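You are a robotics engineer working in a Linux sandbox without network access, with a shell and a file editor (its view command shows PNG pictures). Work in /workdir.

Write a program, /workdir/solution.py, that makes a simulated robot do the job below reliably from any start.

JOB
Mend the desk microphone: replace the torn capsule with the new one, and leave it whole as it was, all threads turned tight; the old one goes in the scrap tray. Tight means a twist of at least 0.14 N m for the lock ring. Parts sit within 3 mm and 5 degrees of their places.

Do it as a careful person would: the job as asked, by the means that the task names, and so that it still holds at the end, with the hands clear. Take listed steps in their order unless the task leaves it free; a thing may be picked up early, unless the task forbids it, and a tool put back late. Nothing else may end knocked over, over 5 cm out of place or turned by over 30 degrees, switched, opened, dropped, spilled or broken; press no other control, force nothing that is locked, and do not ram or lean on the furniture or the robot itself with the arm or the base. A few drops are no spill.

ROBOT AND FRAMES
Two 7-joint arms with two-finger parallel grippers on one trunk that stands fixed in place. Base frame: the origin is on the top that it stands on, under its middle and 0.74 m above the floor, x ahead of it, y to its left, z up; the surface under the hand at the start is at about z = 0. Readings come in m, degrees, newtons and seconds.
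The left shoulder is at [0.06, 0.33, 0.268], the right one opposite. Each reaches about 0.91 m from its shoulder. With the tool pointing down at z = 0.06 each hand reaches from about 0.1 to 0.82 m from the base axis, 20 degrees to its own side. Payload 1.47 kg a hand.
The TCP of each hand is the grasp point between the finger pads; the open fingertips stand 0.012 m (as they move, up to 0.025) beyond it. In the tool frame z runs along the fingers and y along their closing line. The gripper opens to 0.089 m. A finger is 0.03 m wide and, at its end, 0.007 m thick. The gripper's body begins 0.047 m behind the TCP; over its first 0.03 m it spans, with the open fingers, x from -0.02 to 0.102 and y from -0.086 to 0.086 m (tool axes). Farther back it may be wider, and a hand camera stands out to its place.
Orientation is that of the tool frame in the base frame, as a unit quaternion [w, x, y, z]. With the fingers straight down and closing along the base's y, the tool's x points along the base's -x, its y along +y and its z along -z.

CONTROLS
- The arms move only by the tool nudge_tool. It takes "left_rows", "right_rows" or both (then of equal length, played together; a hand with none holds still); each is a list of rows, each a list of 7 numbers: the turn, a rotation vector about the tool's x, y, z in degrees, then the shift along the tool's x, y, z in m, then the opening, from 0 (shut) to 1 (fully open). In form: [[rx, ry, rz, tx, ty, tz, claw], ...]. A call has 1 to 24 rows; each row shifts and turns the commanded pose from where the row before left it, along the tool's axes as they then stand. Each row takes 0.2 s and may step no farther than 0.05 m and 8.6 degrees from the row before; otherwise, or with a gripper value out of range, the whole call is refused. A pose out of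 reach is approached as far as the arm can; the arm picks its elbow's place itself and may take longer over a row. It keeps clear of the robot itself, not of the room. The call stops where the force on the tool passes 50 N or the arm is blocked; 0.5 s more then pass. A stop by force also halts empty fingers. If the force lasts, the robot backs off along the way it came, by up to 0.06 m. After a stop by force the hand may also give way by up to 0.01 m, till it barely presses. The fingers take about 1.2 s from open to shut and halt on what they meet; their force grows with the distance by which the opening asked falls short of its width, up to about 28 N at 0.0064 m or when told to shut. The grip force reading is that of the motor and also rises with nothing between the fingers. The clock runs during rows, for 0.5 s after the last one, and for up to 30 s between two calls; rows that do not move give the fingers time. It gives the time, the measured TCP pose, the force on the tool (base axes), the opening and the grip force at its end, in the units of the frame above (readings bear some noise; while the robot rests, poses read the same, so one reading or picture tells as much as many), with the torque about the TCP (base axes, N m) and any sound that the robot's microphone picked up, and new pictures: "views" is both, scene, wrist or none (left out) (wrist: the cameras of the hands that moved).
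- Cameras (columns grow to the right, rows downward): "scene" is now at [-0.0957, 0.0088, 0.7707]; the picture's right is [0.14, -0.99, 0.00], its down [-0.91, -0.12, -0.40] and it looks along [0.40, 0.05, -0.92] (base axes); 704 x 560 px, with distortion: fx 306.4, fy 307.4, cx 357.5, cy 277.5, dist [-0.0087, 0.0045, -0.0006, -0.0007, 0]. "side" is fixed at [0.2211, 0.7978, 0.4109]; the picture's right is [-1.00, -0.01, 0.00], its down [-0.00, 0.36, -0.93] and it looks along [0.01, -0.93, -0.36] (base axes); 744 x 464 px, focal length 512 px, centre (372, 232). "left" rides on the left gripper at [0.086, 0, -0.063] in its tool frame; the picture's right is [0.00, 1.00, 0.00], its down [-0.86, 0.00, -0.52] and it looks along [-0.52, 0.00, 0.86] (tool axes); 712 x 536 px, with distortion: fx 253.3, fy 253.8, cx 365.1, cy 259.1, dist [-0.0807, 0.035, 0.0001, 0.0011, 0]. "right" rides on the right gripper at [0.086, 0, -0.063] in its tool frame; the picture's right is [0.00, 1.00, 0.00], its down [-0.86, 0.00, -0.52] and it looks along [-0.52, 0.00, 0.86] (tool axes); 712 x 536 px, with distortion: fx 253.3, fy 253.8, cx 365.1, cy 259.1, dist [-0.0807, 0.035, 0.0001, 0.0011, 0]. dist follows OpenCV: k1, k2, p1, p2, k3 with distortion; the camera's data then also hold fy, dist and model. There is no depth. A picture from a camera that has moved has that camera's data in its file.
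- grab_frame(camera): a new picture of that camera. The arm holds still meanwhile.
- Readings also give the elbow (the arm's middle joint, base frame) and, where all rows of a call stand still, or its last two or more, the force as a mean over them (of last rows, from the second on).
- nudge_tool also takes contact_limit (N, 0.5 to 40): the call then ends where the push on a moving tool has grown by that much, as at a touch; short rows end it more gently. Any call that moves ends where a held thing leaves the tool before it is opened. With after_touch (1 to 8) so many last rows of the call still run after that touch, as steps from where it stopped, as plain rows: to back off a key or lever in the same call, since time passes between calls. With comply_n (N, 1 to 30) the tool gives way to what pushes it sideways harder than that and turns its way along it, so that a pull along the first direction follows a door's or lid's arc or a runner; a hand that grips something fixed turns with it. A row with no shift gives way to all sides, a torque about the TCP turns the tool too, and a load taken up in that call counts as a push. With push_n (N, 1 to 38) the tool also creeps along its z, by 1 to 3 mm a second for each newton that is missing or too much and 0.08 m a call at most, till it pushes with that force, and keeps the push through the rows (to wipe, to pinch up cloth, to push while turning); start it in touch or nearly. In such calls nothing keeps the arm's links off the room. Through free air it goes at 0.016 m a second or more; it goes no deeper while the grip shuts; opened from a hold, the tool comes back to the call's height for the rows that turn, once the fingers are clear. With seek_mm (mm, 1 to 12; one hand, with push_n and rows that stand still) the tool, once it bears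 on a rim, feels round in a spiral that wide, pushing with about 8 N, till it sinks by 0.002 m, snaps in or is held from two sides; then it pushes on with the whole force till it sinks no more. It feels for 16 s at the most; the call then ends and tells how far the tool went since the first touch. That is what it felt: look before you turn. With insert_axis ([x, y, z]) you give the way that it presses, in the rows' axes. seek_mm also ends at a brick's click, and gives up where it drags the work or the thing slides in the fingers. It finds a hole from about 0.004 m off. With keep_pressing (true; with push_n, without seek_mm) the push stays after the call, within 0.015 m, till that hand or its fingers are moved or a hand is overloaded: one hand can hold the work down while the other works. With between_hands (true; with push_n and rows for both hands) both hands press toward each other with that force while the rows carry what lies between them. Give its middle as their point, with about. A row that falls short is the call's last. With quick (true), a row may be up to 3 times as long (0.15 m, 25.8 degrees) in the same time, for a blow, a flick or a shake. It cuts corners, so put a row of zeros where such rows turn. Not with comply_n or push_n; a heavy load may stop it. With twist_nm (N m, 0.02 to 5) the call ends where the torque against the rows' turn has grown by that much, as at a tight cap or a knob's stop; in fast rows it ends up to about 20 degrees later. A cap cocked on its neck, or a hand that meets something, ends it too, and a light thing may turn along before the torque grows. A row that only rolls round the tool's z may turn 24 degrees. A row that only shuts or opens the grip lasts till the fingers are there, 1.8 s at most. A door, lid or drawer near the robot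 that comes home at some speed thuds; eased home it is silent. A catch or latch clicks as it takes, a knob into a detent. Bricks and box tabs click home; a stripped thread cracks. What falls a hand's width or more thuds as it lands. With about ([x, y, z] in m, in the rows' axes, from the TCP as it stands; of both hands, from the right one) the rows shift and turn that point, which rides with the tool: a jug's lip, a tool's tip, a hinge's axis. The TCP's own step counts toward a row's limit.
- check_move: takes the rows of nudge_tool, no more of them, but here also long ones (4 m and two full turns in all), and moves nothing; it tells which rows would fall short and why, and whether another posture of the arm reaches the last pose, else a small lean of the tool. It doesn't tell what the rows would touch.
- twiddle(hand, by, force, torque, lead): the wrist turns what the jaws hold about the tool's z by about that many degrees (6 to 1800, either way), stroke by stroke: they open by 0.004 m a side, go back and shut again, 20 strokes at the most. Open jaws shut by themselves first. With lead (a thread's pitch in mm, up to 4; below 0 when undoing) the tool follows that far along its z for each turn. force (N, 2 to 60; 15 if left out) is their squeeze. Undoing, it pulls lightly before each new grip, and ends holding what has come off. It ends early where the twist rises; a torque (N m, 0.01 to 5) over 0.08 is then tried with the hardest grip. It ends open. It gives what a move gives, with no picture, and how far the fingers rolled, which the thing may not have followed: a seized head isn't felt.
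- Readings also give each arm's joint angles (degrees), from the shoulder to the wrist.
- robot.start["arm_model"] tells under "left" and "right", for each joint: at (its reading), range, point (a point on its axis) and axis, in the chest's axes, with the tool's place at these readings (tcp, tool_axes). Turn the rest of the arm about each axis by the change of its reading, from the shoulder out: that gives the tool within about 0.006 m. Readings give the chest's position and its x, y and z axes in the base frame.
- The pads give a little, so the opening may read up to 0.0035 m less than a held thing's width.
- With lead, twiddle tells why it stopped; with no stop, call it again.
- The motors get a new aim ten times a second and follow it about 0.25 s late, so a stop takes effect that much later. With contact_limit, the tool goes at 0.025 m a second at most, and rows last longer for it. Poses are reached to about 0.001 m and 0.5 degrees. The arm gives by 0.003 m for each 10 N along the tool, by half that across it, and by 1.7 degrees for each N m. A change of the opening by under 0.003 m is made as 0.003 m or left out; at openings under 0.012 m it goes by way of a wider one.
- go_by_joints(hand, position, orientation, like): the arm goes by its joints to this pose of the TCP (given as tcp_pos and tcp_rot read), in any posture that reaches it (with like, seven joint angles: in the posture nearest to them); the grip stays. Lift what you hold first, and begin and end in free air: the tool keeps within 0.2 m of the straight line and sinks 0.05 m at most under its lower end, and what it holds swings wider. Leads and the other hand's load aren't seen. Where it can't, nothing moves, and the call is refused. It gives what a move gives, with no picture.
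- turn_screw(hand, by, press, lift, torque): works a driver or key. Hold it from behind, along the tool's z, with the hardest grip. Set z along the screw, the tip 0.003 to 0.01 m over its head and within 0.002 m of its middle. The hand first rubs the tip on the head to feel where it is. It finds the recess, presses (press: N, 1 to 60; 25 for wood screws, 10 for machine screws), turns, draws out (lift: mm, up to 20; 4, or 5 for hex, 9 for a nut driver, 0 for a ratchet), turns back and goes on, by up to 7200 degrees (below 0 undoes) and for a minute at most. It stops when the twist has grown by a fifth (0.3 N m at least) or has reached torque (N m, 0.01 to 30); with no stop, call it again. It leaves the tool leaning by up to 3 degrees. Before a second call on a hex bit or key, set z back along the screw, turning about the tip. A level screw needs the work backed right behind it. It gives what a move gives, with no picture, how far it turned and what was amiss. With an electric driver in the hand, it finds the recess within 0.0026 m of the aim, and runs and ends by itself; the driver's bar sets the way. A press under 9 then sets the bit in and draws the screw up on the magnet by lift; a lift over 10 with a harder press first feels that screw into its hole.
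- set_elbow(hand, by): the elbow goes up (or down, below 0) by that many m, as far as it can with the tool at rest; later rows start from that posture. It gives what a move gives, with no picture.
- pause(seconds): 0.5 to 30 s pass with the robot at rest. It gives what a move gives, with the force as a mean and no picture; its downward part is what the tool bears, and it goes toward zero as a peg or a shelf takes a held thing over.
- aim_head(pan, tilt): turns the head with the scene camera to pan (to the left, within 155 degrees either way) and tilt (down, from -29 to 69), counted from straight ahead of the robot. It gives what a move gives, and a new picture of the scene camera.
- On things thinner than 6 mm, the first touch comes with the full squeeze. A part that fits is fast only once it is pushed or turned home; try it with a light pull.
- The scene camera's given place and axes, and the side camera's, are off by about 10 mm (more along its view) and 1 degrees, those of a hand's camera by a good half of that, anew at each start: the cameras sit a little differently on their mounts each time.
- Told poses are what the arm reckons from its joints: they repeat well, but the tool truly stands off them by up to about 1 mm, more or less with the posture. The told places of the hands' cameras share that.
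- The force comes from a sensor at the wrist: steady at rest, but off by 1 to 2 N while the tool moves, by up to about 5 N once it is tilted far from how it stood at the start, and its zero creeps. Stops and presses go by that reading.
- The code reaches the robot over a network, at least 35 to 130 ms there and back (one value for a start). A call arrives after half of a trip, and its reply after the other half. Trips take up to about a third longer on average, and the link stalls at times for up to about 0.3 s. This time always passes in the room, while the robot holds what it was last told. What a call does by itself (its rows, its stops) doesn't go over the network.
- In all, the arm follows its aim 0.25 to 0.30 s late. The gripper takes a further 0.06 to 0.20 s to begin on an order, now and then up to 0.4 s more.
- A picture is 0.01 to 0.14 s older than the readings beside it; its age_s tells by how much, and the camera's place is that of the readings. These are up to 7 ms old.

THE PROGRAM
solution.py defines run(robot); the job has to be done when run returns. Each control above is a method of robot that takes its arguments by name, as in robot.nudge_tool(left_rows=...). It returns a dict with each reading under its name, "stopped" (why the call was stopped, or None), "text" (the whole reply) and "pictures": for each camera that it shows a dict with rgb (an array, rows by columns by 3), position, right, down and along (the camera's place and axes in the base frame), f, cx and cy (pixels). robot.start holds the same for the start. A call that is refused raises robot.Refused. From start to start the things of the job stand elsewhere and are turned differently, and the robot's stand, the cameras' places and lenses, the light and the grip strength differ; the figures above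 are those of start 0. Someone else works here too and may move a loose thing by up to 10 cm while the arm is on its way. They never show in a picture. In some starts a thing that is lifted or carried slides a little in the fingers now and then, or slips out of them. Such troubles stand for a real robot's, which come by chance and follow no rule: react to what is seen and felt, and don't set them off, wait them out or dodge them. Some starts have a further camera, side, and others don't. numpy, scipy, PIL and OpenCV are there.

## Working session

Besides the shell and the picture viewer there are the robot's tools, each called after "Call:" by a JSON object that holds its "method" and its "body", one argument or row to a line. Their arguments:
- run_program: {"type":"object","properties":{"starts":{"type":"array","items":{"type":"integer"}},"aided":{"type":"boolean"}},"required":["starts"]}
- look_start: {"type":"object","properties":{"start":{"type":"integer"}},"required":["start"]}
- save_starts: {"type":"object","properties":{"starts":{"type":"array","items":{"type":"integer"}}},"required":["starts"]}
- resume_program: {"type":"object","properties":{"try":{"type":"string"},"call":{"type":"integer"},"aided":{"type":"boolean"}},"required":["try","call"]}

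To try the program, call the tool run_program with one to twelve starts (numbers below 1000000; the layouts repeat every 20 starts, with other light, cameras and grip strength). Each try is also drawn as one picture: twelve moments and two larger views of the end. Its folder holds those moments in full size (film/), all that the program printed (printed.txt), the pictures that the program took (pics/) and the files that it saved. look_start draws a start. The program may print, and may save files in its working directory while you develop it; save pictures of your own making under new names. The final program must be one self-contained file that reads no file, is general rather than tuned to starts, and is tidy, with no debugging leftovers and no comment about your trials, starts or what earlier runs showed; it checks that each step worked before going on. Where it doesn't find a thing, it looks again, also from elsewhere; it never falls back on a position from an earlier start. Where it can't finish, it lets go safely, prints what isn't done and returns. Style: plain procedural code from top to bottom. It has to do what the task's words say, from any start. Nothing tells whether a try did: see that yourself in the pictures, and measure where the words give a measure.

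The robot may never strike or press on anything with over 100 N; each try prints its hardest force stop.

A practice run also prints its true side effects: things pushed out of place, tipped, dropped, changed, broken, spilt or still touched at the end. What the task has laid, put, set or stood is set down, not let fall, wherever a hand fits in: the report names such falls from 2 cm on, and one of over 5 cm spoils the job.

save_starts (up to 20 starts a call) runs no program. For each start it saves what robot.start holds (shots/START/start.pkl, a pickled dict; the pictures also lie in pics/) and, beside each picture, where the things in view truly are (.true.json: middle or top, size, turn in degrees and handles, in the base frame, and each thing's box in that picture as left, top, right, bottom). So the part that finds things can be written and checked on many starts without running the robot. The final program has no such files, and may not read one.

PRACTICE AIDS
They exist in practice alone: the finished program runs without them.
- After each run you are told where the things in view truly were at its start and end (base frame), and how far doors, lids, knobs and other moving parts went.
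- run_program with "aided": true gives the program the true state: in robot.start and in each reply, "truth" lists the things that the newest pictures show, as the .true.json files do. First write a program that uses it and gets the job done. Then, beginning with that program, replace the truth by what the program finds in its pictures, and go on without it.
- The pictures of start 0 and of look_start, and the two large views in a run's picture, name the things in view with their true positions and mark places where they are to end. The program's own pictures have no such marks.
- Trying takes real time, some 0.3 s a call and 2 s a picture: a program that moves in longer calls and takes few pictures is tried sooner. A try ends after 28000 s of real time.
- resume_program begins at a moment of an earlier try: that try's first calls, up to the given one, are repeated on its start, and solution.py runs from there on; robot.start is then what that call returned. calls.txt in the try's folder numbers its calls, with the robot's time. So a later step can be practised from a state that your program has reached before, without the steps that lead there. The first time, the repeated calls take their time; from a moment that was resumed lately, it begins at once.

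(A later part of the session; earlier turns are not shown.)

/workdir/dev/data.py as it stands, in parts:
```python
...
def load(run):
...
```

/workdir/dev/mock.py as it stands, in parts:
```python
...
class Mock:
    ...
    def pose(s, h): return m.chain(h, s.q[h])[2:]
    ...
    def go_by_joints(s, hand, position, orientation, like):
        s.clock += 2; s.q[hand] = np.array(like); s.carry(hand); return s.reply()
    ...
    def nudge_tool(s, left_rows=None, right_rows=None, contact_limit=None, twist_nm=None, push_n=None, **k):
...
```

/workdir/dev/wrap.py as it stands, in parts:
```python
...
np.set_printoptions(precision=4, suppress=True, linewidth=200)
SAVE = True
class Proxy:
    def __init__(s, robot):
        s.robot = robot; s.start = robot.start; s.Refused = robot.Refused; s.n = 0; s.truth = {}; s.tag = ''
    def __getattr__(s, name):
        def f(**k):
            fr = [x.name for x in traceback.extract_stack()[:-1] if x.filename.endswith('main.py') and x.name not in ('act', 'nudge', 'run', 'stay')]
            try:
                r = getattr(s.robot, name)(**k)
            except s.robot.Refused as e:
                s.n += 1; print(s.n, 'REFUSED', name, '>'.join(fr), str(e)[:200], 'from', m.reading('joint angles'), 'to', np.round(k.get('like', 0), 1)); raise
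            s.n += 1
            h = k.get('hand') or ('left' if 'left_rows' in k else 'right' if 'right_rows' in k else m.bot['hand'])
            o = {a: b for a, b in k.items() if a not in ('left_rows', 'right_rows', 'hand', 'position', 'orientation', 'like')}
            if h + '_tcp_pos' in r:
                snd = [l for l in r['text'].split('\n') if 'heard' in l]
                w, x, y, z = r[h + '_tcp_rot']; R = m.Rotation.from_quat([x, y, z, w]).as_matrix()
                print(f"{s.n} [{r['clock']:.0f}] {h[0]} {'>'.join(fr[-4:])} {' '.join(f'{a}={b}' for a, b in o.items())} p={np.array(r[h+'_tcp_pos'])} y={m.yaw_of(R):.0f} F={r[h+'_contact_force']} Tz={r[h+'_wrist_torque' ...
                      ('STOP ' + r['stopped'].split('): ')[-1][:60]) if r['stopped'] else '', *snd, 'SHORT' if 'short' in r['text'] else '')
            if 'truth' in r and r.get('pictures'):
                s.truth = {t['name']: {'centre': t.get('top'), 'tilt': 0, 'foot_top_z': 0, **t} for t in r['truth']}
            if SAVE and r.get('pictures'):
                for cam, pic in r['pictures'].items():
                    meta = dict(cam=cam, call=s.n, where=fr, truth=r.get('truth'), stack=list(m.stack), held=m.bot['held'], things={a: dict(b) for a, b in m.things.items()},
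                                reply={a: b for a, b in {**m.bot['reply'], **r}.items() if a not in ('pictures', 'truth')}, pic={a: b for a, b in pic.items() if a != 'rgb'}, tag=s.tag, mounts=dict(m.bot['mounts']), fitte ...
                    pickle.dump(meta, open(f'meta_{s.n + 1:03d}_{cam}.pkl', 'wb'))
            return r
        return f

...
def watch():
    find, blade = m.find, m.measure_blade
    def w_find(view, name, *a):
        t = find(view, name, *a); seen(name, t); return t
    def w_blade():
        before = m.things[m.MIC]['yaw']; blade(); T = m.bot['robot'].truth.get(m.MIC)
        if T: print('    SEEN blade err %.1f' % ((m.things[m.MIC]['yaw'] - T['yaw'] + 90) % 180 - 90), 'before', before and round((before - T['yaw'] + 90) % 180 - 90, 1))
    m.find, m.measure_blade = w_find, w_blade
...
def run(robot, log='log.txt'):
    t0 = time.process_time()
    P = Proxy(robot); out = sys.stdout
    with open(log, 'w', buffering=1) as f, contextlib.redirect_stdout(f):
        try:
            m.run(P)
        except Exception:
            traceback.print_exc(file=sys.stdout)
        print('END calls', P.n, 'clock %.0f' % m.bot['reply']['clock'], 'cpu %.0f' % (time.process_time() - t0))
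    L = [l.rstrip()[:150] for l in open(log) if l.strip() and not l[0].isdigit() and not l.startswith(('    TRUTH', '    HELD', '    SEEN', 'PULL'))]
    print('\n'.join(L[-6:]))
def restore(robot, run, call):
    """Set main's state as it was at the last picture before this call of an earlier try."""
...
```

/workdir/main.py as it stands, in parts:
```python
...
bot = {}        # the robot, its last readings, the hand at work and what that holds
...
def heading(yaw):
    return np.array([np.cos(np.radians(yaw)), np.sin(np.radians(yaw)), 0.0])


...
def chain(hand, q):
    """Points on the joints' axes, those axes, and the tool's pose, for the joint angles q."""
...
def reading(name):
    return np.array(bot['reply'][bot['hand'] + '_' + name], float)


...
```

```bash
cd /workdir && cat dev/data.py | head -60; python3 - <<'E'
import sys,glob,pickle; sys.path.insert(0,'/workdir'); sys.path.insert(0,'dev')
import numpy as np, cv2, main as m
from PIL import Image
rows={m.NEW:[[],[]], m.TORN:[[],[]]}
for f in sorted(glob.glob('runs/03[01]_*/meta_*.pkl')):
    d=pickle.load(open(f,'rb'))
    if d['cam']=='scene' or not d['truth']: continue
    for t in d['truth']:
        if t['name'] in rows and t.get('tilt',0)<10 and 'box' in t or t['name'] in rows and t.get('tilt',0)<10:
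            c=np.array(t['centre']); cam=np.array(d['pic']['position']); dist=np.linalg.norm(c-cam)
            if dist>.2 or (d['held'] and d['held']['name']==t['name']): continue
            s=(cam-c)@m.heading(t['yaw']+90)
            if abs(s)<.04: continue
            rows[t['name']][int(s>0)].append((f,t,d))
out=[]
for n in rows:
    for side in (0,1):
        L=rows[n][side][:7]; print(n,side,len(rows[n][side])); ims=[]
        for f,t,d in L:
            im=np.array(Image.open(f.replace('meta_','pics/').replace('.pkl','.png')).convert('RGB')); p=d['pic']
            v=np.array([p['right'],p['down'],p['along']])@(np.array(t['centre'])-p['position']); u=(v[:2]/v[2]*p['f']+[p['cx'],p['cy']])
            ims.append(cv2.resize(cv2.getRectSubPix(im,(80,80),tuple(map(float,u))),(200,200),interpolation=cv2.INTER_CUBIC))
        ims+= [np.zeros((200,200,3),np.uint8)]*(7-len(ims)); out.append(np.hstack(ims))
Image.fromarray(np.vstack(out)).save('my/a.png')
E
```

```text
import glob, pickle, cv2, os, numpy as np
def load(run):
    metas = sorted(glob.glob(f'{run}/meta_*.pkl'), key=lambda f: int(f.split('_')[-2]))
    pics = [f for f in sorted(glob.glob(f'{run}/pics/*.png'), key=lambda f: int(os.path.basename(f).split('_')[0])) if not os.path.basename(f).startswith('000')]
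    out = []
    for a, b in zip(metas, pics):
        d = pickle.load(open(a, 'rb')); assert d['cam'] in b, (a, b)
        d['file'] = b; d['pic']['rgb'] = cv2.imread(b)[:, :, ::-1].copy()
        d['T'] = {t['name']: {'centre': t.get('top'), 'tilt': 0, **t} for t in d['truth'] or []}
        out.append(d)
    return out
new capsule 0 12Traceback (most recent call last):
  File "<stdin>", line 20, in <module>
    fp = builtins.open(filename, "rb")
FileNotFoundError: [Errno 2] No such file or directory: 'runs/030_start40/pics/182_right.png'
```

View /workdir/my/a.png

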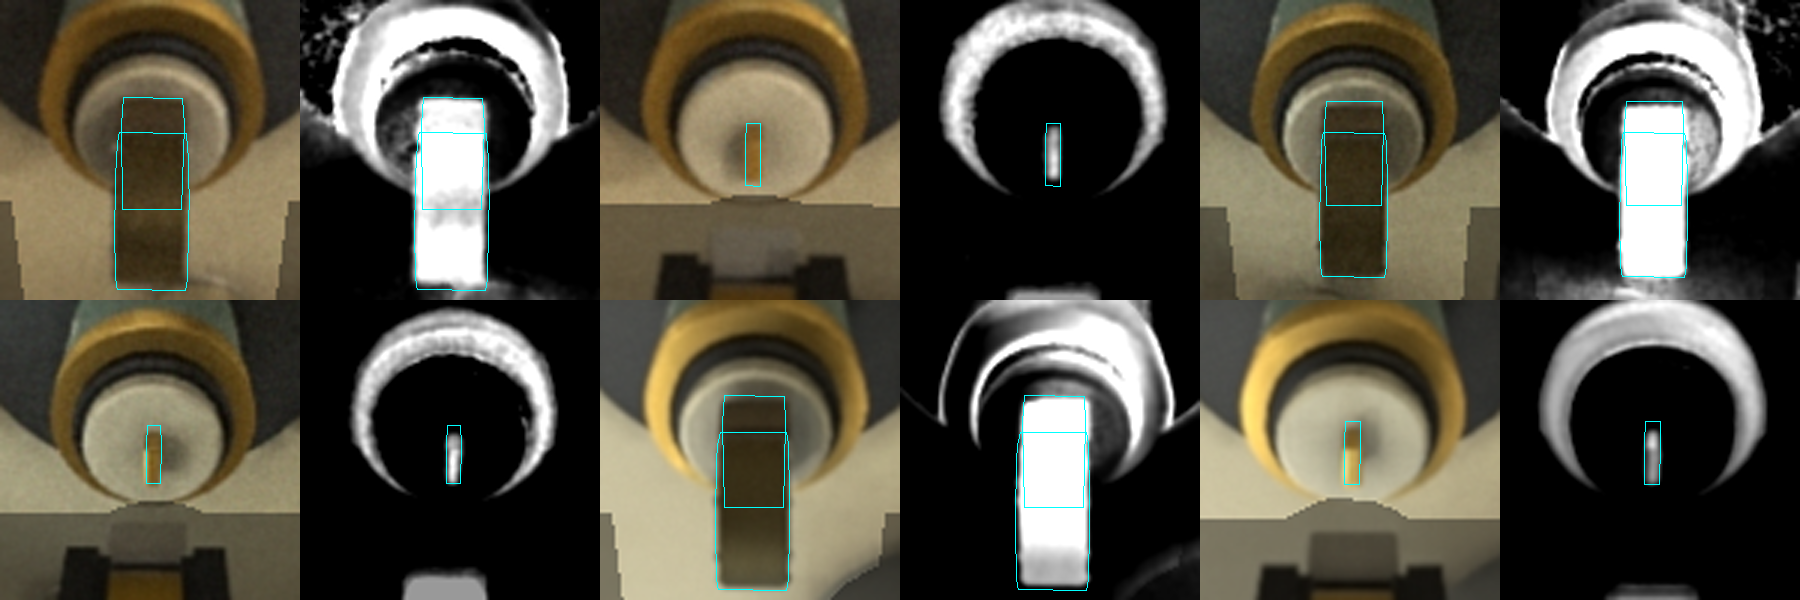

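```bash
cd /workdir && python3 - <<'E'
import sys,glob,pickle; sys.path.insert(0,'/workdir'); sys.path.insert(0,'dev')
import numpy as np, cv2, main as m, data
from PIL import Image
rows={m.NEW:[[],[]], m.TORN:[[],[]]}
for run in sorted(glob.glob('runs/03[01]_*')):
  for d in data.load(run):
    if d['cam']=='scene': continue
    for t in d['T'].values():
        if t['name'] in rows and t['tilt']<10:
            c=np.array(t['centre']); cam=np.array(d['pic']['position']); dist=np.linalg.norm(c-cam)
            if dist>.3 or (d['held'] and d['held']['name']==t['name']): continue
            s=(cam-c)@m.heading(t['yaw']+90)/dist
            if abs(s)<.35: continue
            p=d['pic']; v=np.array([p['right'],p['down'],p['along']])@(c-p['position']); u=(v[:2]/v[2]*p['f']+[p['cx'],p['cy']])
            rows[t['name']][int(s>0)].append((-abs(s)/dist,cv2.resize(cv2.getRectSubPix(p['rgb'],(60,60),tuple(map(float,u))),(180,180),interpolation=cv2.INTER_CUBIC)))
out=[]
for n in rows:
    for side in (0,1):
        ims=[im for _,im in sorted(rows[n][side],key=lambda a:a[0])[:7]]; print(n,side,len(rows[n][side]))
        ims+= [np.zeros((180,180,3),np.uint8)]*(7-len(ims)); out.append(np.hstack(ims))
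Image.fromarray(np.vstack(out)).save('my/a.png')
E
```

```text
new capsule 0 18
new capsule 1 20
torn capsule 0 1
torn capsule 1 14
```

View /workdir/my/a.png

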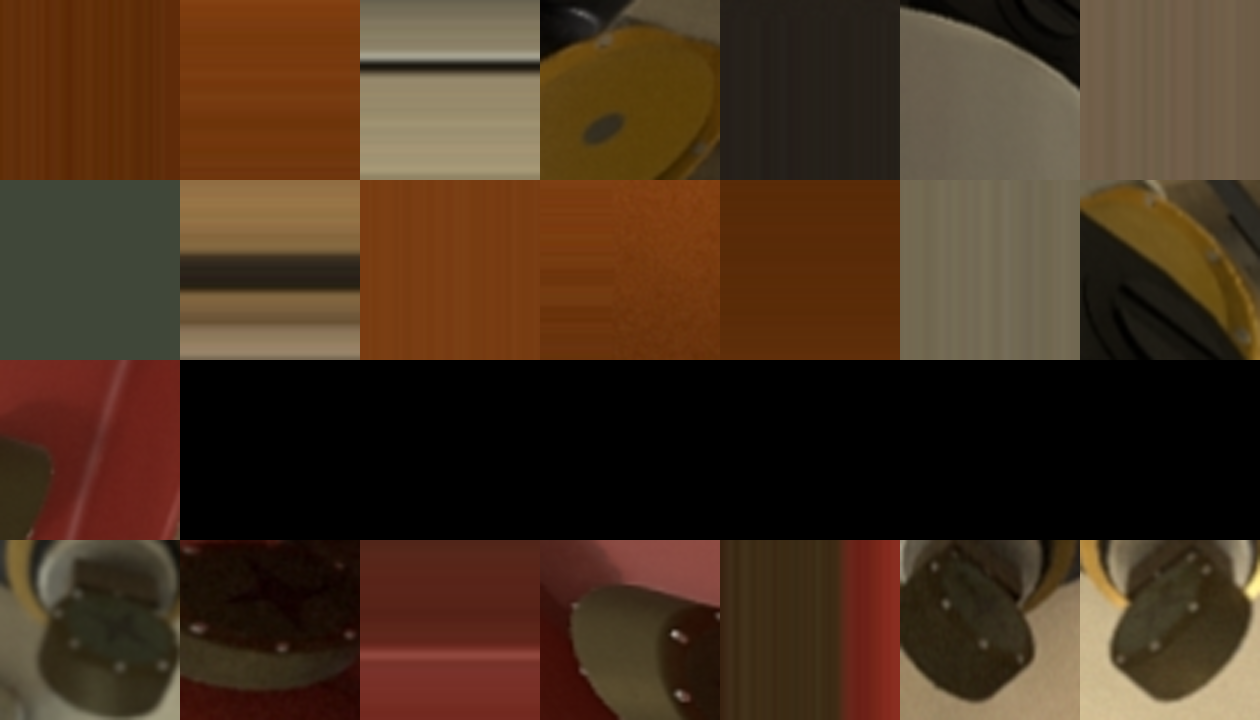

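```bash
cd /workdir && cat > /tmp/faces.py <<'E'
import sys,glob,pickle; sys.path.insert(0,'/workdir'); sys.path.insert(0,'dev')
import numpy as np, cv2, main as m, data
from PIL import Image
rows={m.NEW:[[],[]], m.TORN:[[],[]]}
for run in sorted(glob.glob('runs/0[23]*_*')):
  try: D=data.load(run)
  except Exception: continue
  for d in D:
    if d['cam']=='scene': continue
    for t in d['T'].values():
        if t['name'] in rows and t['tilt']<10:
            c=np.array(t['centre']); cam=np.array(d['pic']['position']); dist=np.linalg.norm(c-cam)
            if dist>.33 or (d['held'] and d['held']['name']==t['name']): continue
            s=(cam-c)@m.heading(t['yaw']+90)/dist
            if abs(s)<.3: continue
            p=d['pic']; v=np.array([p['right'],p['down'],p['along']])@(c-p['position'])
            if v[2]<.05 or abs(v[0]/v[2])>.9 or not -.8<v[1]/v[2]<.3: continue
            K=np.array([[p['f'],0,p['cx']],[0,p['fy'],p['cy']],[0,0,1]]); u=cv2.projectPoints(v[None],np.zeros(3),np.zeros(3),K,np.array(p['dist']))[0][0,0]
            n=int(.075*p['f']/v[2])
            rows[t['name']][int(s>0)].append((-abs(s)/dist,cv2.resize(cv2.getRectSubPix(p['rgb'],(n,n),tuple(map(float,u))),(200,200),interpolation=cv2.INTER_CUBIC)))
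out=[]
for n in rows:
    for side in (0,1):
        ims=[im for _,im in sorted(rows[n][side],key=lambda a:a[0])[:6]]; print(n,side,len(rows[n][side]))
        ims+= [np.zeros((200,200,3),np.uint8)]*(6-len(ims)); out.append(np.hstack(ims))
Image.fromarray(np.clip(np.vstack(out)*1.4,0,255).astype(np.uint8)).save('my/a.png')
E
python3 /tmp/faces.py
```

```text
new capsule 0 19
new capsule 1 37
torn capsule 0 4
torn capsule 1 11
```

View /workdir/my/a.png

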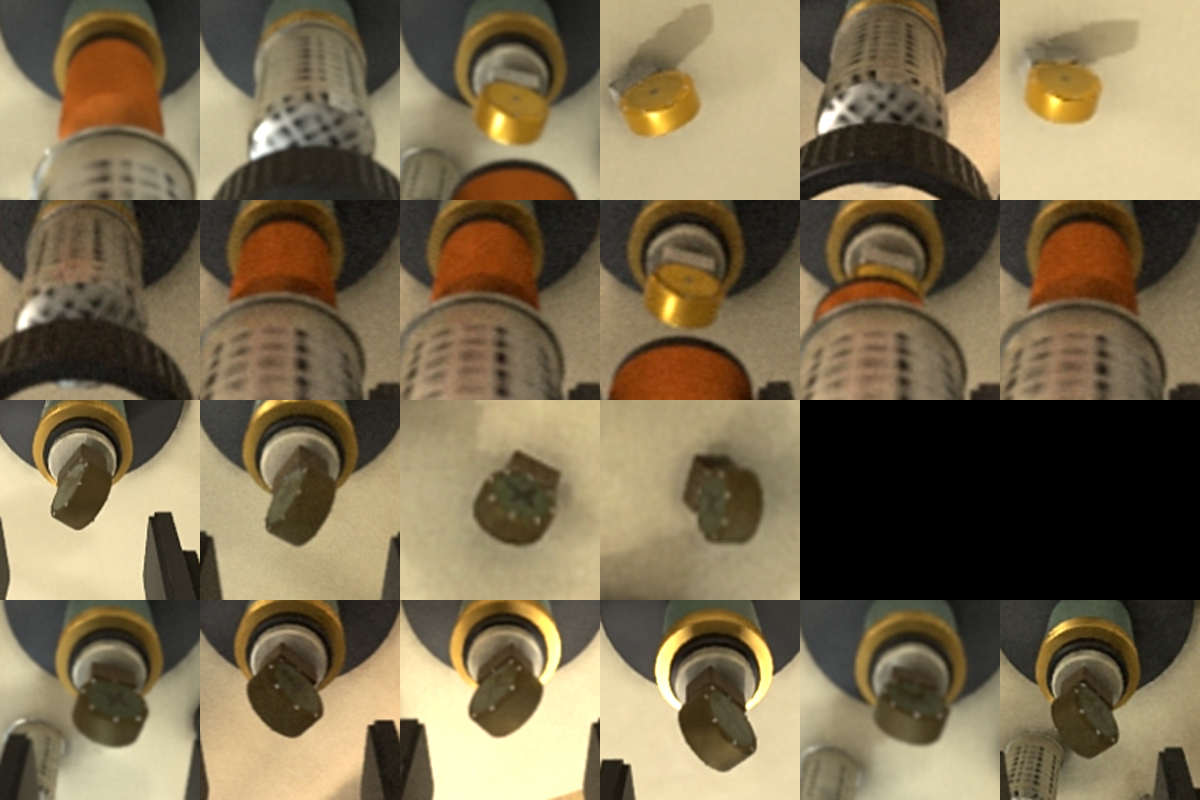

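```bash
cd /workdir && python3 - <<'E'
s=open('dev/wrap.py').read()
s=s.replace("""            try:
                r = getattr(s.robot, name)(**k)
""","""            try:
                r = s.drop(name, k, fr) or getattr(s.robot, name)(**k)
""")
s=s.replace("""    def __getattr__(s, name):
""","""        s.rng = np.random.default_rng(int(1e4 * abs(sum(robot.start['left_tcp_pos']) + sum(robot.start['pictures']['scene']['position']))) if robot.start.get('pictures', {}).get('scene') else 0)
        s.plan = [CARRIES[i] for i in s.rng.choice(len(CARRIES), DROPS, replace=False)]
    def drop(s, name, k, fr):
        held = m.bot.get('held')
        if not held or not any(n == held['name'] and st in fr for n, st in s.plan): return None
        h = m.bot['hand']; p, R = m.pose(); part = s.rng.uniform(.1, .9)
        if name == 'go_by_joints':
            q0 = m.reading('joint angles'); q = q0 + part * (np.array(k['like']) - q0); p1, R1 = m.chain(h, q)[2:]; x, y, z, w = m.Rotation.from_matrix(R1).as_quat()
            s.robot.go_by_joints(hand=h, position=p1.tolist(), orientation=[w, x, y, z], like=q.tolist())
            v = np.array(k['position']) - p1; v = R1.T @ v / np.linalg.norm(v) * s.rng.uniform(0, .02); s.n += 1
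        elif name == 'nudge_tool' and s.rng.random() < .15 and len(k[h + '_rows']) > 1 and any(k[h + '_rows'][0][3:6]) and not k.get('push_n'):
            rows = k[h + '_rows']; s.robot.nudge_tool(**{**k, h + '_rows': rows[:max(1, int(part * len(rows)))]}); v = np.zeros(3); s.n += 1
        else: return None
        s.plan = [(n, st) for n, st in s.plan if not (n == held['name'] and st in fr)]
        c = (held['width'] + .012) / .089
        r = s.robot.nudge_tool(**{h + '_rows': [[0, 0, 0, *map(float, v), c]] * 3 + [[0] * 6 + [c]] * 2 + [[0] * 7]})
        print('DROPPED', held['name'], 'in', '>'.join(fr[1:3] + fr[-2:]), 'at', np.round(r[h + '_tcp_pos'], 2), [l for l in r['text'].split('\\n') if 'heard' in l])
        return dict(r, stopped='the held thing left the tool')
    def __getattr__(s, name):
""",1)
s=s.replace("SAVE = True\n","SAVE = True\nDROPS = 0\nCARRIES = [(m.NEW, 'prepare'), (m.RING, 'remove'), (m.GRILLE, 'remove'), (m.SCREEN, 'remove'), (m.TORN, 'scrap'), (m.NEW, 'fit'), (m.SCREEN, 'fit'), (m.GRILLE, 'fit'), (m.RING, 'fit')]\n",1)
s=s.replace("print('\\n'.join(L[-6:]))","print('\\n'.join(L[-LINES:]))").replace("DROPS = 0\n","DROPS = 0\nLINES = 6\n",1)
open('dev/wrap.py','w').write(s)
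E
python3 -c "
import pickle; s=pickle.load(open('shots/0/start.pkl','rb')); print(s.keys(), s['pictures'].keys())"
cat > solution.py <<'E'
import sys; sys.path.insert(0,'/workdir/dev'); import wrap
wrap.watch(); wrap.DROPS = 3; wrap.LINES = 2; run = wrap.run
E
python3 dev/mock.py 3
```

```text
dict_keys(['stopped', 'text', 'clock', 'left_tcp_pos', 'left_tcp_rot', 'left_contact_force', 'left_wrist_torque', 'left_opening', 'left_grip_force', 'left_joint angles', 'left_elbow', 'right_tcp_pos', 'right_tcp_rot', 'right_contact_force', 'right_wrist_torque', 'right_opening', 'right_grip_force', 'right_joint angles', 'right_elbow', 'chest position', 'chest axes', 'head pan, tilt', 'pictures', 'arm_model']) dict_keys(['scene', 'right', 'left', 'side'])
3 The microphone is mended.
END calls 265 clock 382 cpu 6
```

Call:
{"method": "run_program", "body": {
  "starts": [57,58,59,60,61,62,63,64,65,66,67,68],
  "aided": true
}}

```text
start 57: the program ran to its end; ended at 591 s after 342 calls; force stops 0; side effects: none; picture: runs/036_start57/film.png
truly, at the start (base frame, m): microphone body middle [0.316, -0.034, 0.053], turned -40.0 degrees; mesh grille middle [0.316, -0.034, 0.119], turned -40.0 degrees; new capsule middle [0.17, 0.085, 0.007], turned 118.0 degrees; lock ring middle [0.316, -0.034, 0.085], turned -40.0 degrees; scrap tray top [0.275, 0.23, 0.003], turned -90.0 degrees; scrap tray middle [0.275, 0.23, 0.013], turned -90.0 degrees; microphone leaflet middle [0.61, 0.028, 0.133], turned -90.0 degrees
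truly, at the end (base frame, m): microphone body middle [0.315, -0.035, 0.053], turned -39.0 degrees; pop screen middle [0.261, 0.091, 0.025], turned 121.0 degrees; mesh grille middle [0.221, -0.109, 0.023], turned 24.0 degrees; new capsule middle [0.315, -0.035, 0.117], turned 141.0 degrees; lock ring middle [0.381, 0.091, 0.008], turned -5.0 degrees; torn capsule middle [0.276, 0.228, 0.023], turned 69.0 degrees; scrap tray top [0.275, 0.231, 0.003], turned -90.0 degrees
Not done: put the pop screen back; put the grille back; screw the lock ring tight.
END calls 342 clock 591 cpu 18

start 58: the program ran to its end; ended at 662 s after 371 calls; force stops 0; side effects: none; picture: runs/036_start58/film.png
truly, at the start (base frame, m): microphone body middle [0.264, 0.057, 0.053], turned -118.0 degrees; mesh grille middle [0.264, 0.057, 0.119], turned -118.0 degrees; new capsule middle [0.294, -0.155, 0.007], turned -155.0 degrees; lock ring middle [0.264, 0.057, 0.085], turned -118.0 degrees; scrap tray top [0.225, 0.33, 0.003], turned -90.0 degrees; microphone leaflet middle [0.496, 0.124, 0.133], turned -92.0 degrees; scrap tray middle [0.225, 0.33, 0.013], turned -90.0 degrees
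truly, at the end (base frame, m): microphone body middle [0.263, 0.053, 0.053], turned -117.0 degrees; pop screen middle [0.169, -0.059, 0.025], turned -61.0 degrees; mesh grille middle [0.26, -0.09, 0.033], turned -123.0 degrees; new capsule middle [0.263, 0.053, 0.117], turned -118.0 degrees; lock ring middle [0.321, 0.18, 0.008], turned -105.0 degrees; torn capsule middle [0.224, 0.329, 0.011], turned 165.0 degrees; scrap tray top [0.224, 0.337, 0.003], turned -88.0 degrees
Not done: put the pop screen back; put the grille back; screw the lock ring tight.
END calls 371 clock 662 cpu 18

start 59: the program ran to its end; ended at 626 s after 384 calls; force stops 0; side effects: none; picture: runs/036_start59/film.png
truly, at the start (base frame, m): microphone body middle [0.333, -0.053, 0.053], turned -79.0 degrees; mesh grille middle [0.333, -0.053, 0.119], turned -79.0 degrees; new capsule middle [0.078, -0.129, 0.007], turned -89.0 degrees; lock ring middle [0.333, -0.053, 0.085], turned -79.0 degrees; scrap tray top [0.225, 0.13, 0.003], turned -90.0 degrees; microphone leaflet middle [0.553, -0.093, 0.133], turned -93.0 degrees; scrap tray middle [0.225, 0.13, 0.013], turned -90.0 degrees
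truly, at the end (base frame, m): microphone body middle [0.33, -0.057, 0.053], turned -84.0 degrees; pop screen middle [0.33, -0.057, 0.117], turned -39.0 degrees; mesh grille middle [0.33, -0.057, 0.119], turned -77.0 degrees; new capsule middle [0.33, -0.057, 0.117], turned 95.0 degrees; lock ring middle [0.33, -0.057, 0.085], turned -129.0 degrees; torn capsule middle [0.225, 0.13, 0.023], turned -109.0 degrees; scrap tray top [0.226, 0.131, 0.003], turned -90.0 degrees
The microphone is mended.
END calls 384 clock 626 cpu 21

start 60: the program ran to its end; ended at 302 s after 187 calls; force stops 0; side effects: none; picture: runs/036_start60/film.png
truly, at the start (base frame, m): microphone body middle [0.206, 0.066, 0.053], turned -37.0 degrees; mesh grille middle [0.206, 0.066, 0.119], turned -37.0 degrees; new capsule middle [0.264, -0.273, 0.007], turned -11.0 degrees; lock ring middle [0.206, 0.066, 0.085], turned -37.0 degrees; scrap tray top [0.225, 0.28, 0.003], turned -90.0 degrees; microphone leaflet middle [0.447, 0.067, 0.133], turned -82.0 degrees; scrap tray middle [0.225, 0.28, 0.013], turned -90.0 degrees
truly, at the end (base frame, m): 
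Not done: put the pop screen back; put the grille back; screw the lock ring tight.
END calls 187 clock 302 cpu 12

start 61: the program ran to its end; ended at 616 s after 347 calls; force stops 0; side effects: none; picture: runs/036_start61/film.png
truly, at the start (base frame, m): microphone body middle [0.241, 0.013, 0.053], turned -142.0 degrees; mesh grille middle [0.241, 0.013, 0.119], turned -142.0 degrees; new capsule middle [0.179, -0.162, 0.007], turned -166.0 degrees; lock ring middle [0.241, 0.013, 0.085], turned -142.0 degrees; scrap tray top [0.225, 0.28, 0.003], turned -90.0 degrees; microphone leaflet middle [0.449, 0.048, 0.133], turned -89.0 degrees; scrap tray middle [0.225, 0.28, 0.013], turned -90.0 degrees
truly, at the end (base frame, m): microphone body middle [0.241, 0.011, 0.053], turned -142.0 degrees; pop screen middle [0.241, 0.011, 0.117], turned -17.0 degrees; mesh grille middle [0.241, 0.011, 0.119], turned 155.0 degrees; new capsule middle [0.241, 0.011, 0.117], turned -142.0 degrees; lock ring middle [0.241, 0.011, 0.085], turned -157.0 degrees; torn capsule middle [0.227, 0.279, 0.023], turned -105.0 degrees; scrap tray top [0.225, 0.281, 0.003], turned -90.0 degrees
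The microphone is mended.
END calls 347 clock 616 cpu 18

start 62: the program ran to its end; ended at 270 s after 177 calls; force stops 0; side effects: cm capsule torn was dropped, not set down; picture: runs/036_start62/film.png
truly, at the start (base frame, m): microphone body middle [0.182, -0.002, 0.053], turned -118.0 degrees; mesh grille middle [0.182, -0.002, 0.119], turned -118.0 degrees; new capsule middle [0.234, -0.296, 0.007], turned 43.0 degrees; lock ring middle [0.182, -0.002, 0.085], turned -118.0 degrees; scrap tray top [0.275, 0.23, 0.003], turned -90.0 degrees; microphone leaflet middle [0.55, 0.061, 0.133], turned -93.0 degrees; scrap tray middle [0.275, 0.23, 0.013], turned -90.0 degrees
truly, at the end (base frame, m): microphone body middle [0.177, -0.004, 0.053], turned -113.0 degrees; pop screen middle [0.289, 0.09, 0.025], turned -129.0 degrees; mesh grille middle [0.319, 0.0, 0.033], turned -139.0 degrees; new capsule middle [0.349, -0.241, 0.019], turned -122.0 degrees; lock ring middle [0.202, -0.07, 0.017], turned -3.0 degrees; torn capsule middle [0.256, -0.136, 0.013], turned -98.0 degrees; scrap tray top [0.275, 0.23, 0.003], turned -90.0 degrees
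Not done: put the torn capsule in the scrap tray; fit the new capsule; put the pop screen back; put the grille back; screw the lock ring tight.
END calls 177 clock 270 cpu 12

start 63: the program ran to its end; ended at 465 s after 310 calls; force stops 0; side effects: none; picture: runs/036_start63/film.png
truly, at the start (base frame, m): microphone body middle [0.167, -0.06, 0.053], turned -146.0 degrees; mesh grille middle [0.167, -0.06, 0.119], turned -146.0 degrees; new capsule middle [0.195, -0.207, 0.007], turned -33.0 degrees; lock ring middle [0.167, -0.06, 0.085], turned -146.0 degrees; scrap tray top [0.225, 0.33, 0.003], turned -90.0 degrees; microphone leaflet middle [0.449, 0.037, 0.133], turned -89.0 degrees; lint free wipes box middle [0.295, -0.53, 0.03], turned -81.0 degrees
truly, at the end (base frame, m): microphone body middle [0.166, -0.063, 0.053], turned -147.0 degrees; mesh grille middle [0.166, -0.063, 0.119], turned -146.0 degrees; new capsule middle [0.166, -0.063, 0.117], turned -147.0 degrees; lock ring middle [0.226, -0.033, 0.018], turned -46.0 degrees; torn capsule middle [0.226, 0.328, 0.023], turned -104.0 degrees; scrap tray top [0.225, 0.331, 0.003], turned -90.0 degrees
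Not done: screw the lock ring tight.
END calls 310 clock 465 cpu 19

start 64: the program ran to its end; ended at 533 s after 320 calls; force stops 0; side effects: none; picture: runs/036_start64/film.png
truly, at the start (base frame, m): microphone body middle [0.196, -0.138, 0.053], turned -103.0 degrees; mesh grille middle [0.196, -0.138, 0.119], turned -103.0 degrees; new capsule middle [0.189, 0.084, 0.007], turned -43.0 degrees; lock ring middle [0.196, -0.138, 0.085], turned -103.0 degrees; scrap tray top [0.275, 0.18, 0.003], turned -90.0 degrees; microphone leaflet middle [0.55, -0.126, 0.133], turned -107.0 degrees; scrap tray middle [0.275, 0.18, 0.013], turned -90.0 degrees
truly, at the end (base frame, m): microphone body middle [0.198, -0.135, 0.053], turned -100.0 degrees; mesh grille middle [0.198, -0.135, 0.119], turned -104.0 degrees; new capsule middle [0.198, -0.135, 0.117], turned 82.0 degrees; lock ring middle [0.198, -0.135, 0.085], turned -59.0 degrees; torn capsule middle [0.274, 0.179, 0.023], turned -126.0 degrees; scrap tray top [0.276, 0.18, 0.003], turned -90.0 degrees
The microphone is mended.
END calls 320 clock 532 cpu 17

start 65: the program ran to its end; ended at 225 s after 140 calls; force stops 0; side effects: none; picture: runs/036_start65/film.png
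truly, at the start (base frame, m): microphone body middle [0.293, 0.086, 0.053], turned -120.0 degrees; mesh grille middle [0.293, 0.086, 0.119], turned -120.0 degrees; new capsule middle [0.166, -0.251, 0.007], turned -134.0 degrees; lock ring middle [0.293, 0.086, 0.085], turned -120.0 degrees; scrap tray top [0.225, 0.33, 0.003], turned -90.0 degrees; microphone leaflet middle [0.509, 0.105, 0.133], turned -90.0 degrees; scrap tray middle [0.225, 0.33, 0.013], turned -90.0 degrees
truly, at the end (base frame, m): microphone body middle [0.293, 0.086, 0.053], turned -120.0 degrees; mesh grille middle [0.293, 0.086, 0.119], turned -120.0 degrees; new capsule middle [0.262, -0.247, 0.013], turned -31.0 degrees; lock ring middle [0.293, 0.086, 0.085], turned -120.0 degrees; scrap tray top [0.225, 0.33, 0.003], turned -90.0 degrees
Not done: stand the new capsule up; unscrew the lock ring; take off the grille; take off the pop screen; pull off the torn capsule; put the torn capsu
END calls 140 clock 225 cpu 12

start 66: the program ran to its end; ended at 312 s after 199 calls; force stops 0; side effects: cm capsule torn was dropped, not set down; picture: runs/036_start66/film.png
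truly, at the start (base frame, m): microphone body middle [0.16, -0.041, 0.053], turned -61.0 degrees; mesh grille middle [0.16, -0.041, 0.119], turned -61.0 degrees; new capsule middle [0.216, -0.173, 0.007], turned -156.0 degrees; lock ring middle [0.16, -0.041, 0.085], turned -61.0 degrees; scrap tray top [0.225, 0.18, 0.003], turned -90.0 degrees; microphone leaflet middle [0.488, -0.167, 0.133], turned -73.0 degrees; scrap tray middle [0.225, 0.18, 0.013], turned -90.0 degrees
truly, at the end (base frame, m): microphone body middle [0.15, -0.04, 0.053], turned 108.0 degrees; pop screen middle [0.11, 0.09, 0.025], turned 133.0 degrees; mesh grille middle [0.259, 0.03, 0.033], turned 46.0 degrees; new capsule middle [0.38, 0.122, 0.019], turned 15.0 degrees; lock ring middle [0.259, -0.109, 0.008], turned 168.0 degrees; torn capsule middle [0.206, -0.033, 0.021], turned 60.0 degrees; scrap tray top [0.225, 0.18, 0.003], turned -90.0 degrees
Not done: put the torn capsule in the scrap tray; fit the new capsule; put the pop screen back; put the grille back; screw the lock ring tight.
END calls 199 clock 312 cpu 14

start 67: the program ran to its end; ended at 509 s after 328 calls; force stops 0; side effects: none; picture: runs/036_start67/film.png
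truly, at the start (base frame, m): microphone body middle [0.269, 0.095, 0.053], turned -75.0 degrees; mesh grille middle [0.269, 0.095, 0.119], turned -75.0 degrees; new capsule middle [0.134, -0.192, 0.007], turned -175.0 degrees; lock ring middle [0.269, 0.095, 0.085], turned -75.0 degrees; scrap tray top [0.275, 0.38, 0.003], turned -90.0 degrees; microphone leaflet middle [0.484, 0.141, 0.133], turned -90.0 degrees; scrap tray middle [0.275, 0.38, 0.013], turned -90.0 degrees; silica gel box middle [0.345, 0.72, 0.03], turned -99.0 degrees
truly, at the end (base frame, m): microphone body middle [0.268, 0.093, 0.053], turned -76.0 degrees; pop screen middle [0.268, 0.093, 0.117], turned -76.0 degrees; mesh grille middle [0.076, -0.163, 0.023], turned -36.0 degrees; new capsule middle [0.268, 0.093, 0.117], turned -77.0 degrees; lock ring middle [0.289, 0.24, 0.008], turned 59.0 degrees; torn capsule middle [0.273, 0.38, 0.023], turned -107.0 degrees; scrap tray top [0.276, 0.382, 0.003], turned -90.0 degrees
Not done: put the grille back; screw the lock ring tight.
END calls 328 clock 509 cpu 19

start 68: the program ran to its end; ended at 414 s after 284 calls; force stops 0; side effects: none; picture: runs/036_start68/film.png
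truly, at the start (base frame, m): microphone body middle [0.074, 0.164, 0.053], turned -137.0 degrees; mesh grille middle [0.074, 0.164, 0.119], turned -137.0 degrees; new capsule middle [0.136, -0.003, 0.007], turned -58.0 degrees; lock ring middle [0.074, 0.164, 0.085], turned -137.0 degrees; scrap tray top [0.225, 0.43, 0.003], turned -90.0 degrees; microphone leaflet middle [0.471, 0.047, 0.133], turned -99.0 degrees; scrap tray middle [0.225, 0.43, 0.013], turned -90.0 degrees
truly, at the end (base frame, m): microphone body middle [0.074, 0.164, 0.053], turned -137.0 degrees; pop screen middle [0.096, 0.022, 0.019], turned -56.0 degrees; mesh grille middle [0.171, 0.046, 0.023], turned -25.0 degrees; new capsule middle [0.204, 0.029, 0.019], turned -13.0 degrees; lock ring middle [0.229, 0.149, 0.008], turned -61.0 degrees; torn capsule middle [0.291, 0.236, 0.019], turned -62.0 degrees; scrap tray top [0.225, 0.43, 0.003], turned -90.0 degrees
Not done: put the torn capsule in the scrap tray; fit the new capsule; put the pop screen back; put the grille back; screw the lock ring tight.
END calls 284 clock 414 cpu 15
```

```bash
cd /workdir && for s in 57 58 59 60 61 62 63 64 65 66 67 68; do echo "== $s"; grep -E "^(DROPPED|Could|MISSEEN|UNSEEN|Traceback|[A-Za-z]*Error)" runs/036_start$s/log.txt | sed -E 's/Could not .* yet: /  T: /; s/ +/ /g; s/<genexpr>>//; s/ \[.heard: (.*).\]/ \1/; s/score //; s/ None truth//' | cut -c1-110 | awk '{k=substr($0,1,22); if(k==p){n++} else {if(n)print "   (+"n")"; n=0; print}; p=k} END{if(n)print "   (+"n")"}' | head -16; done
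```

```text
== 57
DROPPED mesh grille in remove>set_aside_for_fitting>swing at [ 0.29 -0.09 0.23] thud, thud
 T: the mesh grille slipped out of the fingers.
MISSEEN mesh grille err 13.5 4.8 yaw 0.0 0.14 truth [0.238, -0.101, 0.023] tilt 92
   (+1)
DROPPED pop screen in remove>set_aside_for_fitting>swing at [ 0.27 -0.14 0.23] thud
 T: the pop screen slipped out of the fingers.
MISSEEN pop screen err 3.0 0.5 yaw 179.9 lying 0.55 truth [0.346, -0.305, 0.019] tilt 90
   (+1)
DROPPED new capsule in fit>take_from_table>take_from_table>move at [0.2 0.09 0.06] []
 T: the new capsule slipped out of the fingers.
MISSEEN new capsule err -9.5 0.3 yaw 179.7 lying 0.61 truth [0.172, 0.095, 0.007] tilt 92
   (+4)
 T: the pop screen is not where it was.
MISSEEN pop screen err 0.8 -1.1 yaw -179.8 lying 0.62 truth [0.346, -0.305, 0.019] tilt 90
 T: the pop screen is not where it was.
MISSEEN pop screen err 0.5 -1.1 yaw 179.6 lying 0.62 truth [0.346, -0.305, 0.019] tilt 90
== 58
DROPPED lock ring in remove>take_off>take_off>move at [0.26 0.06 0.15] []
 T: the lock ring is caught on the microphone.
DROPPED pop screen in remove>set_aside_for_fitting>swing at [ 0.22 -0.01 0.23] thud, thud
 T: the pop screen slipped out of the fingers.
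DROPPED torn capsule in scrap>look_at>swing at [0.25 0.27 0.23] thud, thud
 T: the torn capsule slipped out of the fingers.
 T: the pop screen does not go onto its seat.
   (+6)
== 59
 T: the new capsule slipped out of the fingers.
DROPPED lock ring in remove>set_aside_for_fitting>swing at [ 0.23 -0.1 0.23] thud
 T: the lock ring slipped out of the fingers.
DROPPED pop screen in remove>take_off>take_off>move at [ 0.33 -0.05 0.19] []
 T: the pop screen slipped out of the fingers.
DROPPED pop screen in fit>put_on>swing at [ 0.19 -0.06 0.15] thud
 T: the pop screen slipped out of the fingers.
MISSEEN pop screen err 0.6 -3.2 yaw 179.6 lying 0.71 truth [-0.001, -0.152, 0.019] tilt 90
   (+1)
 T: the pop screen is not where it was.
MISSEEN pop screen err 0.5 -3.1 yaw -178.2 lying 0.56 truth [0.142, -0.087, 0.019] tilt 90
   (+2)
 T: the pop screen is not where it was.
MISSEEN pop screen err -1.4 -1.8 yaw -179.3 lying 0.59 truth [0.143, -0.058, 0.019] tilt 90
== 60
DROPPED pop screen in remove>set_aside_for_fitting>swing at [ 0.23 -0.05 0.23] thud
 T: the pop screen slipped out of the fingers.
UNSEEN pop screen ([0.154, -0.301, 0.025], 180)
 T: the pop screen cannot be brought to the hand.
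   (+6)
== 61
DROPPED pop screen in remove>set_aside_for_fitting>swing at [ 0.26 -0.09 0.21] thud
 T: the pop screen slipped out of the fingers.
DROPPED new capsule in fit>make_ready>swing at [ 0.24 -0.21 0.19] thud
 T: the new capsule slipped out of the fingers.
MISSEEN new capsule err 3.7 9.4 yaw -179.8 lying 0.65 truth [0.146, -0.243, 0.007] tilt 92
   (+4)
DROPPED pop screen in fit>take_from_table>take_from_table>move at [ 0.26 -0.09 0.06] []
 T: the right arm was held up on its way.
== 62
 T: the new capsule is not where it was.
DROPPED lock ring in remove>set_aside_for_fitting>swing at [ 0.2 -0.07 0.24] thud
 T: the lock ring slipped out of the fingers.
DROPPED torn capsule in scrap>look_at>swing at [0.22 0.11 0.23] thud
 T: the torn capsule slipped out of the fingers.
MISSEEN torn capsule err 76.3 370.2 yaw -82.7 0.35 truth [0.256, -0.136, 0.013] tilt 80
 T: the right hand cannot get at the torn capsule.
   (+5)
== 63
DROPPED new capsule in fit>put_on>swing at [0.2 0.01 0.21] thud
 T: the new capsule slipped out of the fingers.
DROPPED pop screen in fit>put_on>swing at [0.17 0.08 0.15] []
 T: the pop screen slipped out of the fingers.
DROPPED lock ring in fit>put_on>swing at [ 0.24 -0.01 0.18] thud
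 T: the lock ring slipped out of the fingers.
UNSEEN lock ring ([0.226, -0.033, 0.018], 158)
   (+2)
MISSEEN lock ring err 27.6 30.6 yaw 82.6 lying 0.23 truth [0.226, -0.033, 0.018] tilt 158
UNSEEN lock ring ([0.226, -0.033, 0.018], 158)
MISSEEN lock ring err 8.2 35.9 yaw -120.2 lying 0.23 truth [0.226, -0.033, 0.018] tilt 158
UNSEEN lock ring ([0.226, -0.033, 0.018], 158)
MISSEEN lock ring err -280.5 39.0 yaw 0.0 0.30 truth [0.226, -0.033, 0.018] tilt 158
   (+1)
 T: the lock ring cannot be brought to the hand.
   (+5)
== 64
DROPPED new capsule in prepare>make_ready>swing at [ 0.2 -0.03 0.09] []
 T: the new capsule slipped out of the fingers.
MISSEEN new capsule err 5.1 -10.2 yaw 179.8 lying 0.71 truth [0.213, 0.053, 0.007] tilt 92
   (+2)
 T: the fingers did not close on the new capsule.
MISSEEN new capsule err -1.2 -8.6 yaw -179.9 lying 0.69 truth [0.284, 0.063, 0.007] tilt 92
   (+2)
DROPPED pop screen in remove>take_off>take_off>move at [ 0.2 -0.14 0.16] []
 T: the pop screen is caught on the microphone.
 T: the left arm was held up on its way.
MISSEEN torn capsule err -7.2 2.5 yaw 6.9 0.32 truth [0.274, 0.179, 0.023] tilt 0
 T: the left arm was held up on its way.
DROPPED lock ring in fit>put_on>swing at [ 0.26 -0.22 0.16] thud
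 T: the lock ring slipped out of the fingers.
MISSEEN lock ring err 3.1 -4.2 yaw 0.0 0.26 truth [0.219, -0.237, 0.008] tilt 0
== 65
DROPPED new capsule in prepare>make_ready>swing at [ 0.21 -0.26 0.22] thud
 T: the new capsule slipped out of the fingers.
MISSEEN new capsule err -3.5 1.3 yaw -82.4 lying 0.33 truth [0.214, -0.3, 0.013] tilt 80
   (+2)
 T: the new capsule is not where it was.
MISSEEN new capsule err 5.6 2.1 yaw -92.4 0.22 truth [0.214, -0.3, 0.013] tilt 80
 T: the new capsule is not where it was.
MISSEEN new capsule err -7.5 5.4 yaw -89.9 lying 0.23 truth [0.214, -0.3, 0.013] tilt 80
 T: the new capsule is not where it was.
MISSEEN new capsule err -0.4 8.6 yaw -95.5 lying 0.39 truth [0.214, -0.3, 0.013] tilt 80
   (+2)
 T: the fingers did not close on the new capsule.
MISSEEN new capsule err -3.8 2.6 yaw -82.5 lying 0.36 truth [0.262, -0.247, 0.013] tilt 80
   (+2)
 T: the new capsule is not where it was.
MISSEEN new capsule err -1.2 9.8 yaw -95.0 lying 0.35 truth [0.262, -0.247, 0.013] tilt 80
== 66
 T: the fingers did not close on the new capsule.
 T: the lock ring is caught on the microphone.
DROPPED pop screen in remove>take_off>take_off>move at [ 0.15 -0.04 0.19] []
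 T: the pop screen slipped out of the fingers.
DROPPED torn capsule in scrap>look_at>swing at [0.19 0.09 0.23] thud
 T: the torn capsule slipped out of the fingers.
MISSEEN torn capsule err 69.0 225.5 yaw 120.4 0.42 truth [0.206, -0.033, 0.021] tilt 83
   (+1)
 T: the right hand cannot get at the torn capsule.
   (+5)
== 67
DROPPED new capsule in prepare>make_ready>swing at [ 0.22 -0.2 0.11] []
 T: the new capsule slipped out of the fingers.
 T: the fingers did not close on the new capsule.
DROPPED mesh grille in remove>set_aside_for_fitting>swing at [0.23 0.04 0.23] thud, thud
 T: the mesh grille slipped out of the fingers.
MISSEEN mesh grille err -41.2 138.4 yaw 0.0 0.10 truth [0.081, -0.16, 0.023] tilt 92
   (+2)
 T: the fingers met something over the mesh grille.
UNSEEN mesh grille ([0.076, -0.163, 0.023], 92)
   (+1)
MISSEEN mesh grille err -69.7 -164.0 yaw 0.0 0.13 truth [0.076, -0.163, 0.023] tilt 92
 T: the right arm cannot be raised.
MISSEEN mesh grille err 294.0 -323.8 yaw 0.0 0.19 truth [0.076, -0.163, 0.023] tilt 92
   (+2)
 T: the mesh grille is not where it was.
MISSEEN mesh grille err 255.7 -326.7 yaw 134.3 lying 0.28 truth [0.076, -0.163, 0.023] tilt 92
== 68
DROPPED mesh grille in remove>set_aside_for_fitting>swing at [0.08 0.12 0.23] []
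 T: the mesh grille slipped out of the fingers.
MISSEEN mesh grille err -243.5 -87.3 yaw 0.0 0.22 truth [0.138, 0.053, 0.023] tilt 92
   (+1)
 T: the right hand finds no place to look from.
   (+6)
```

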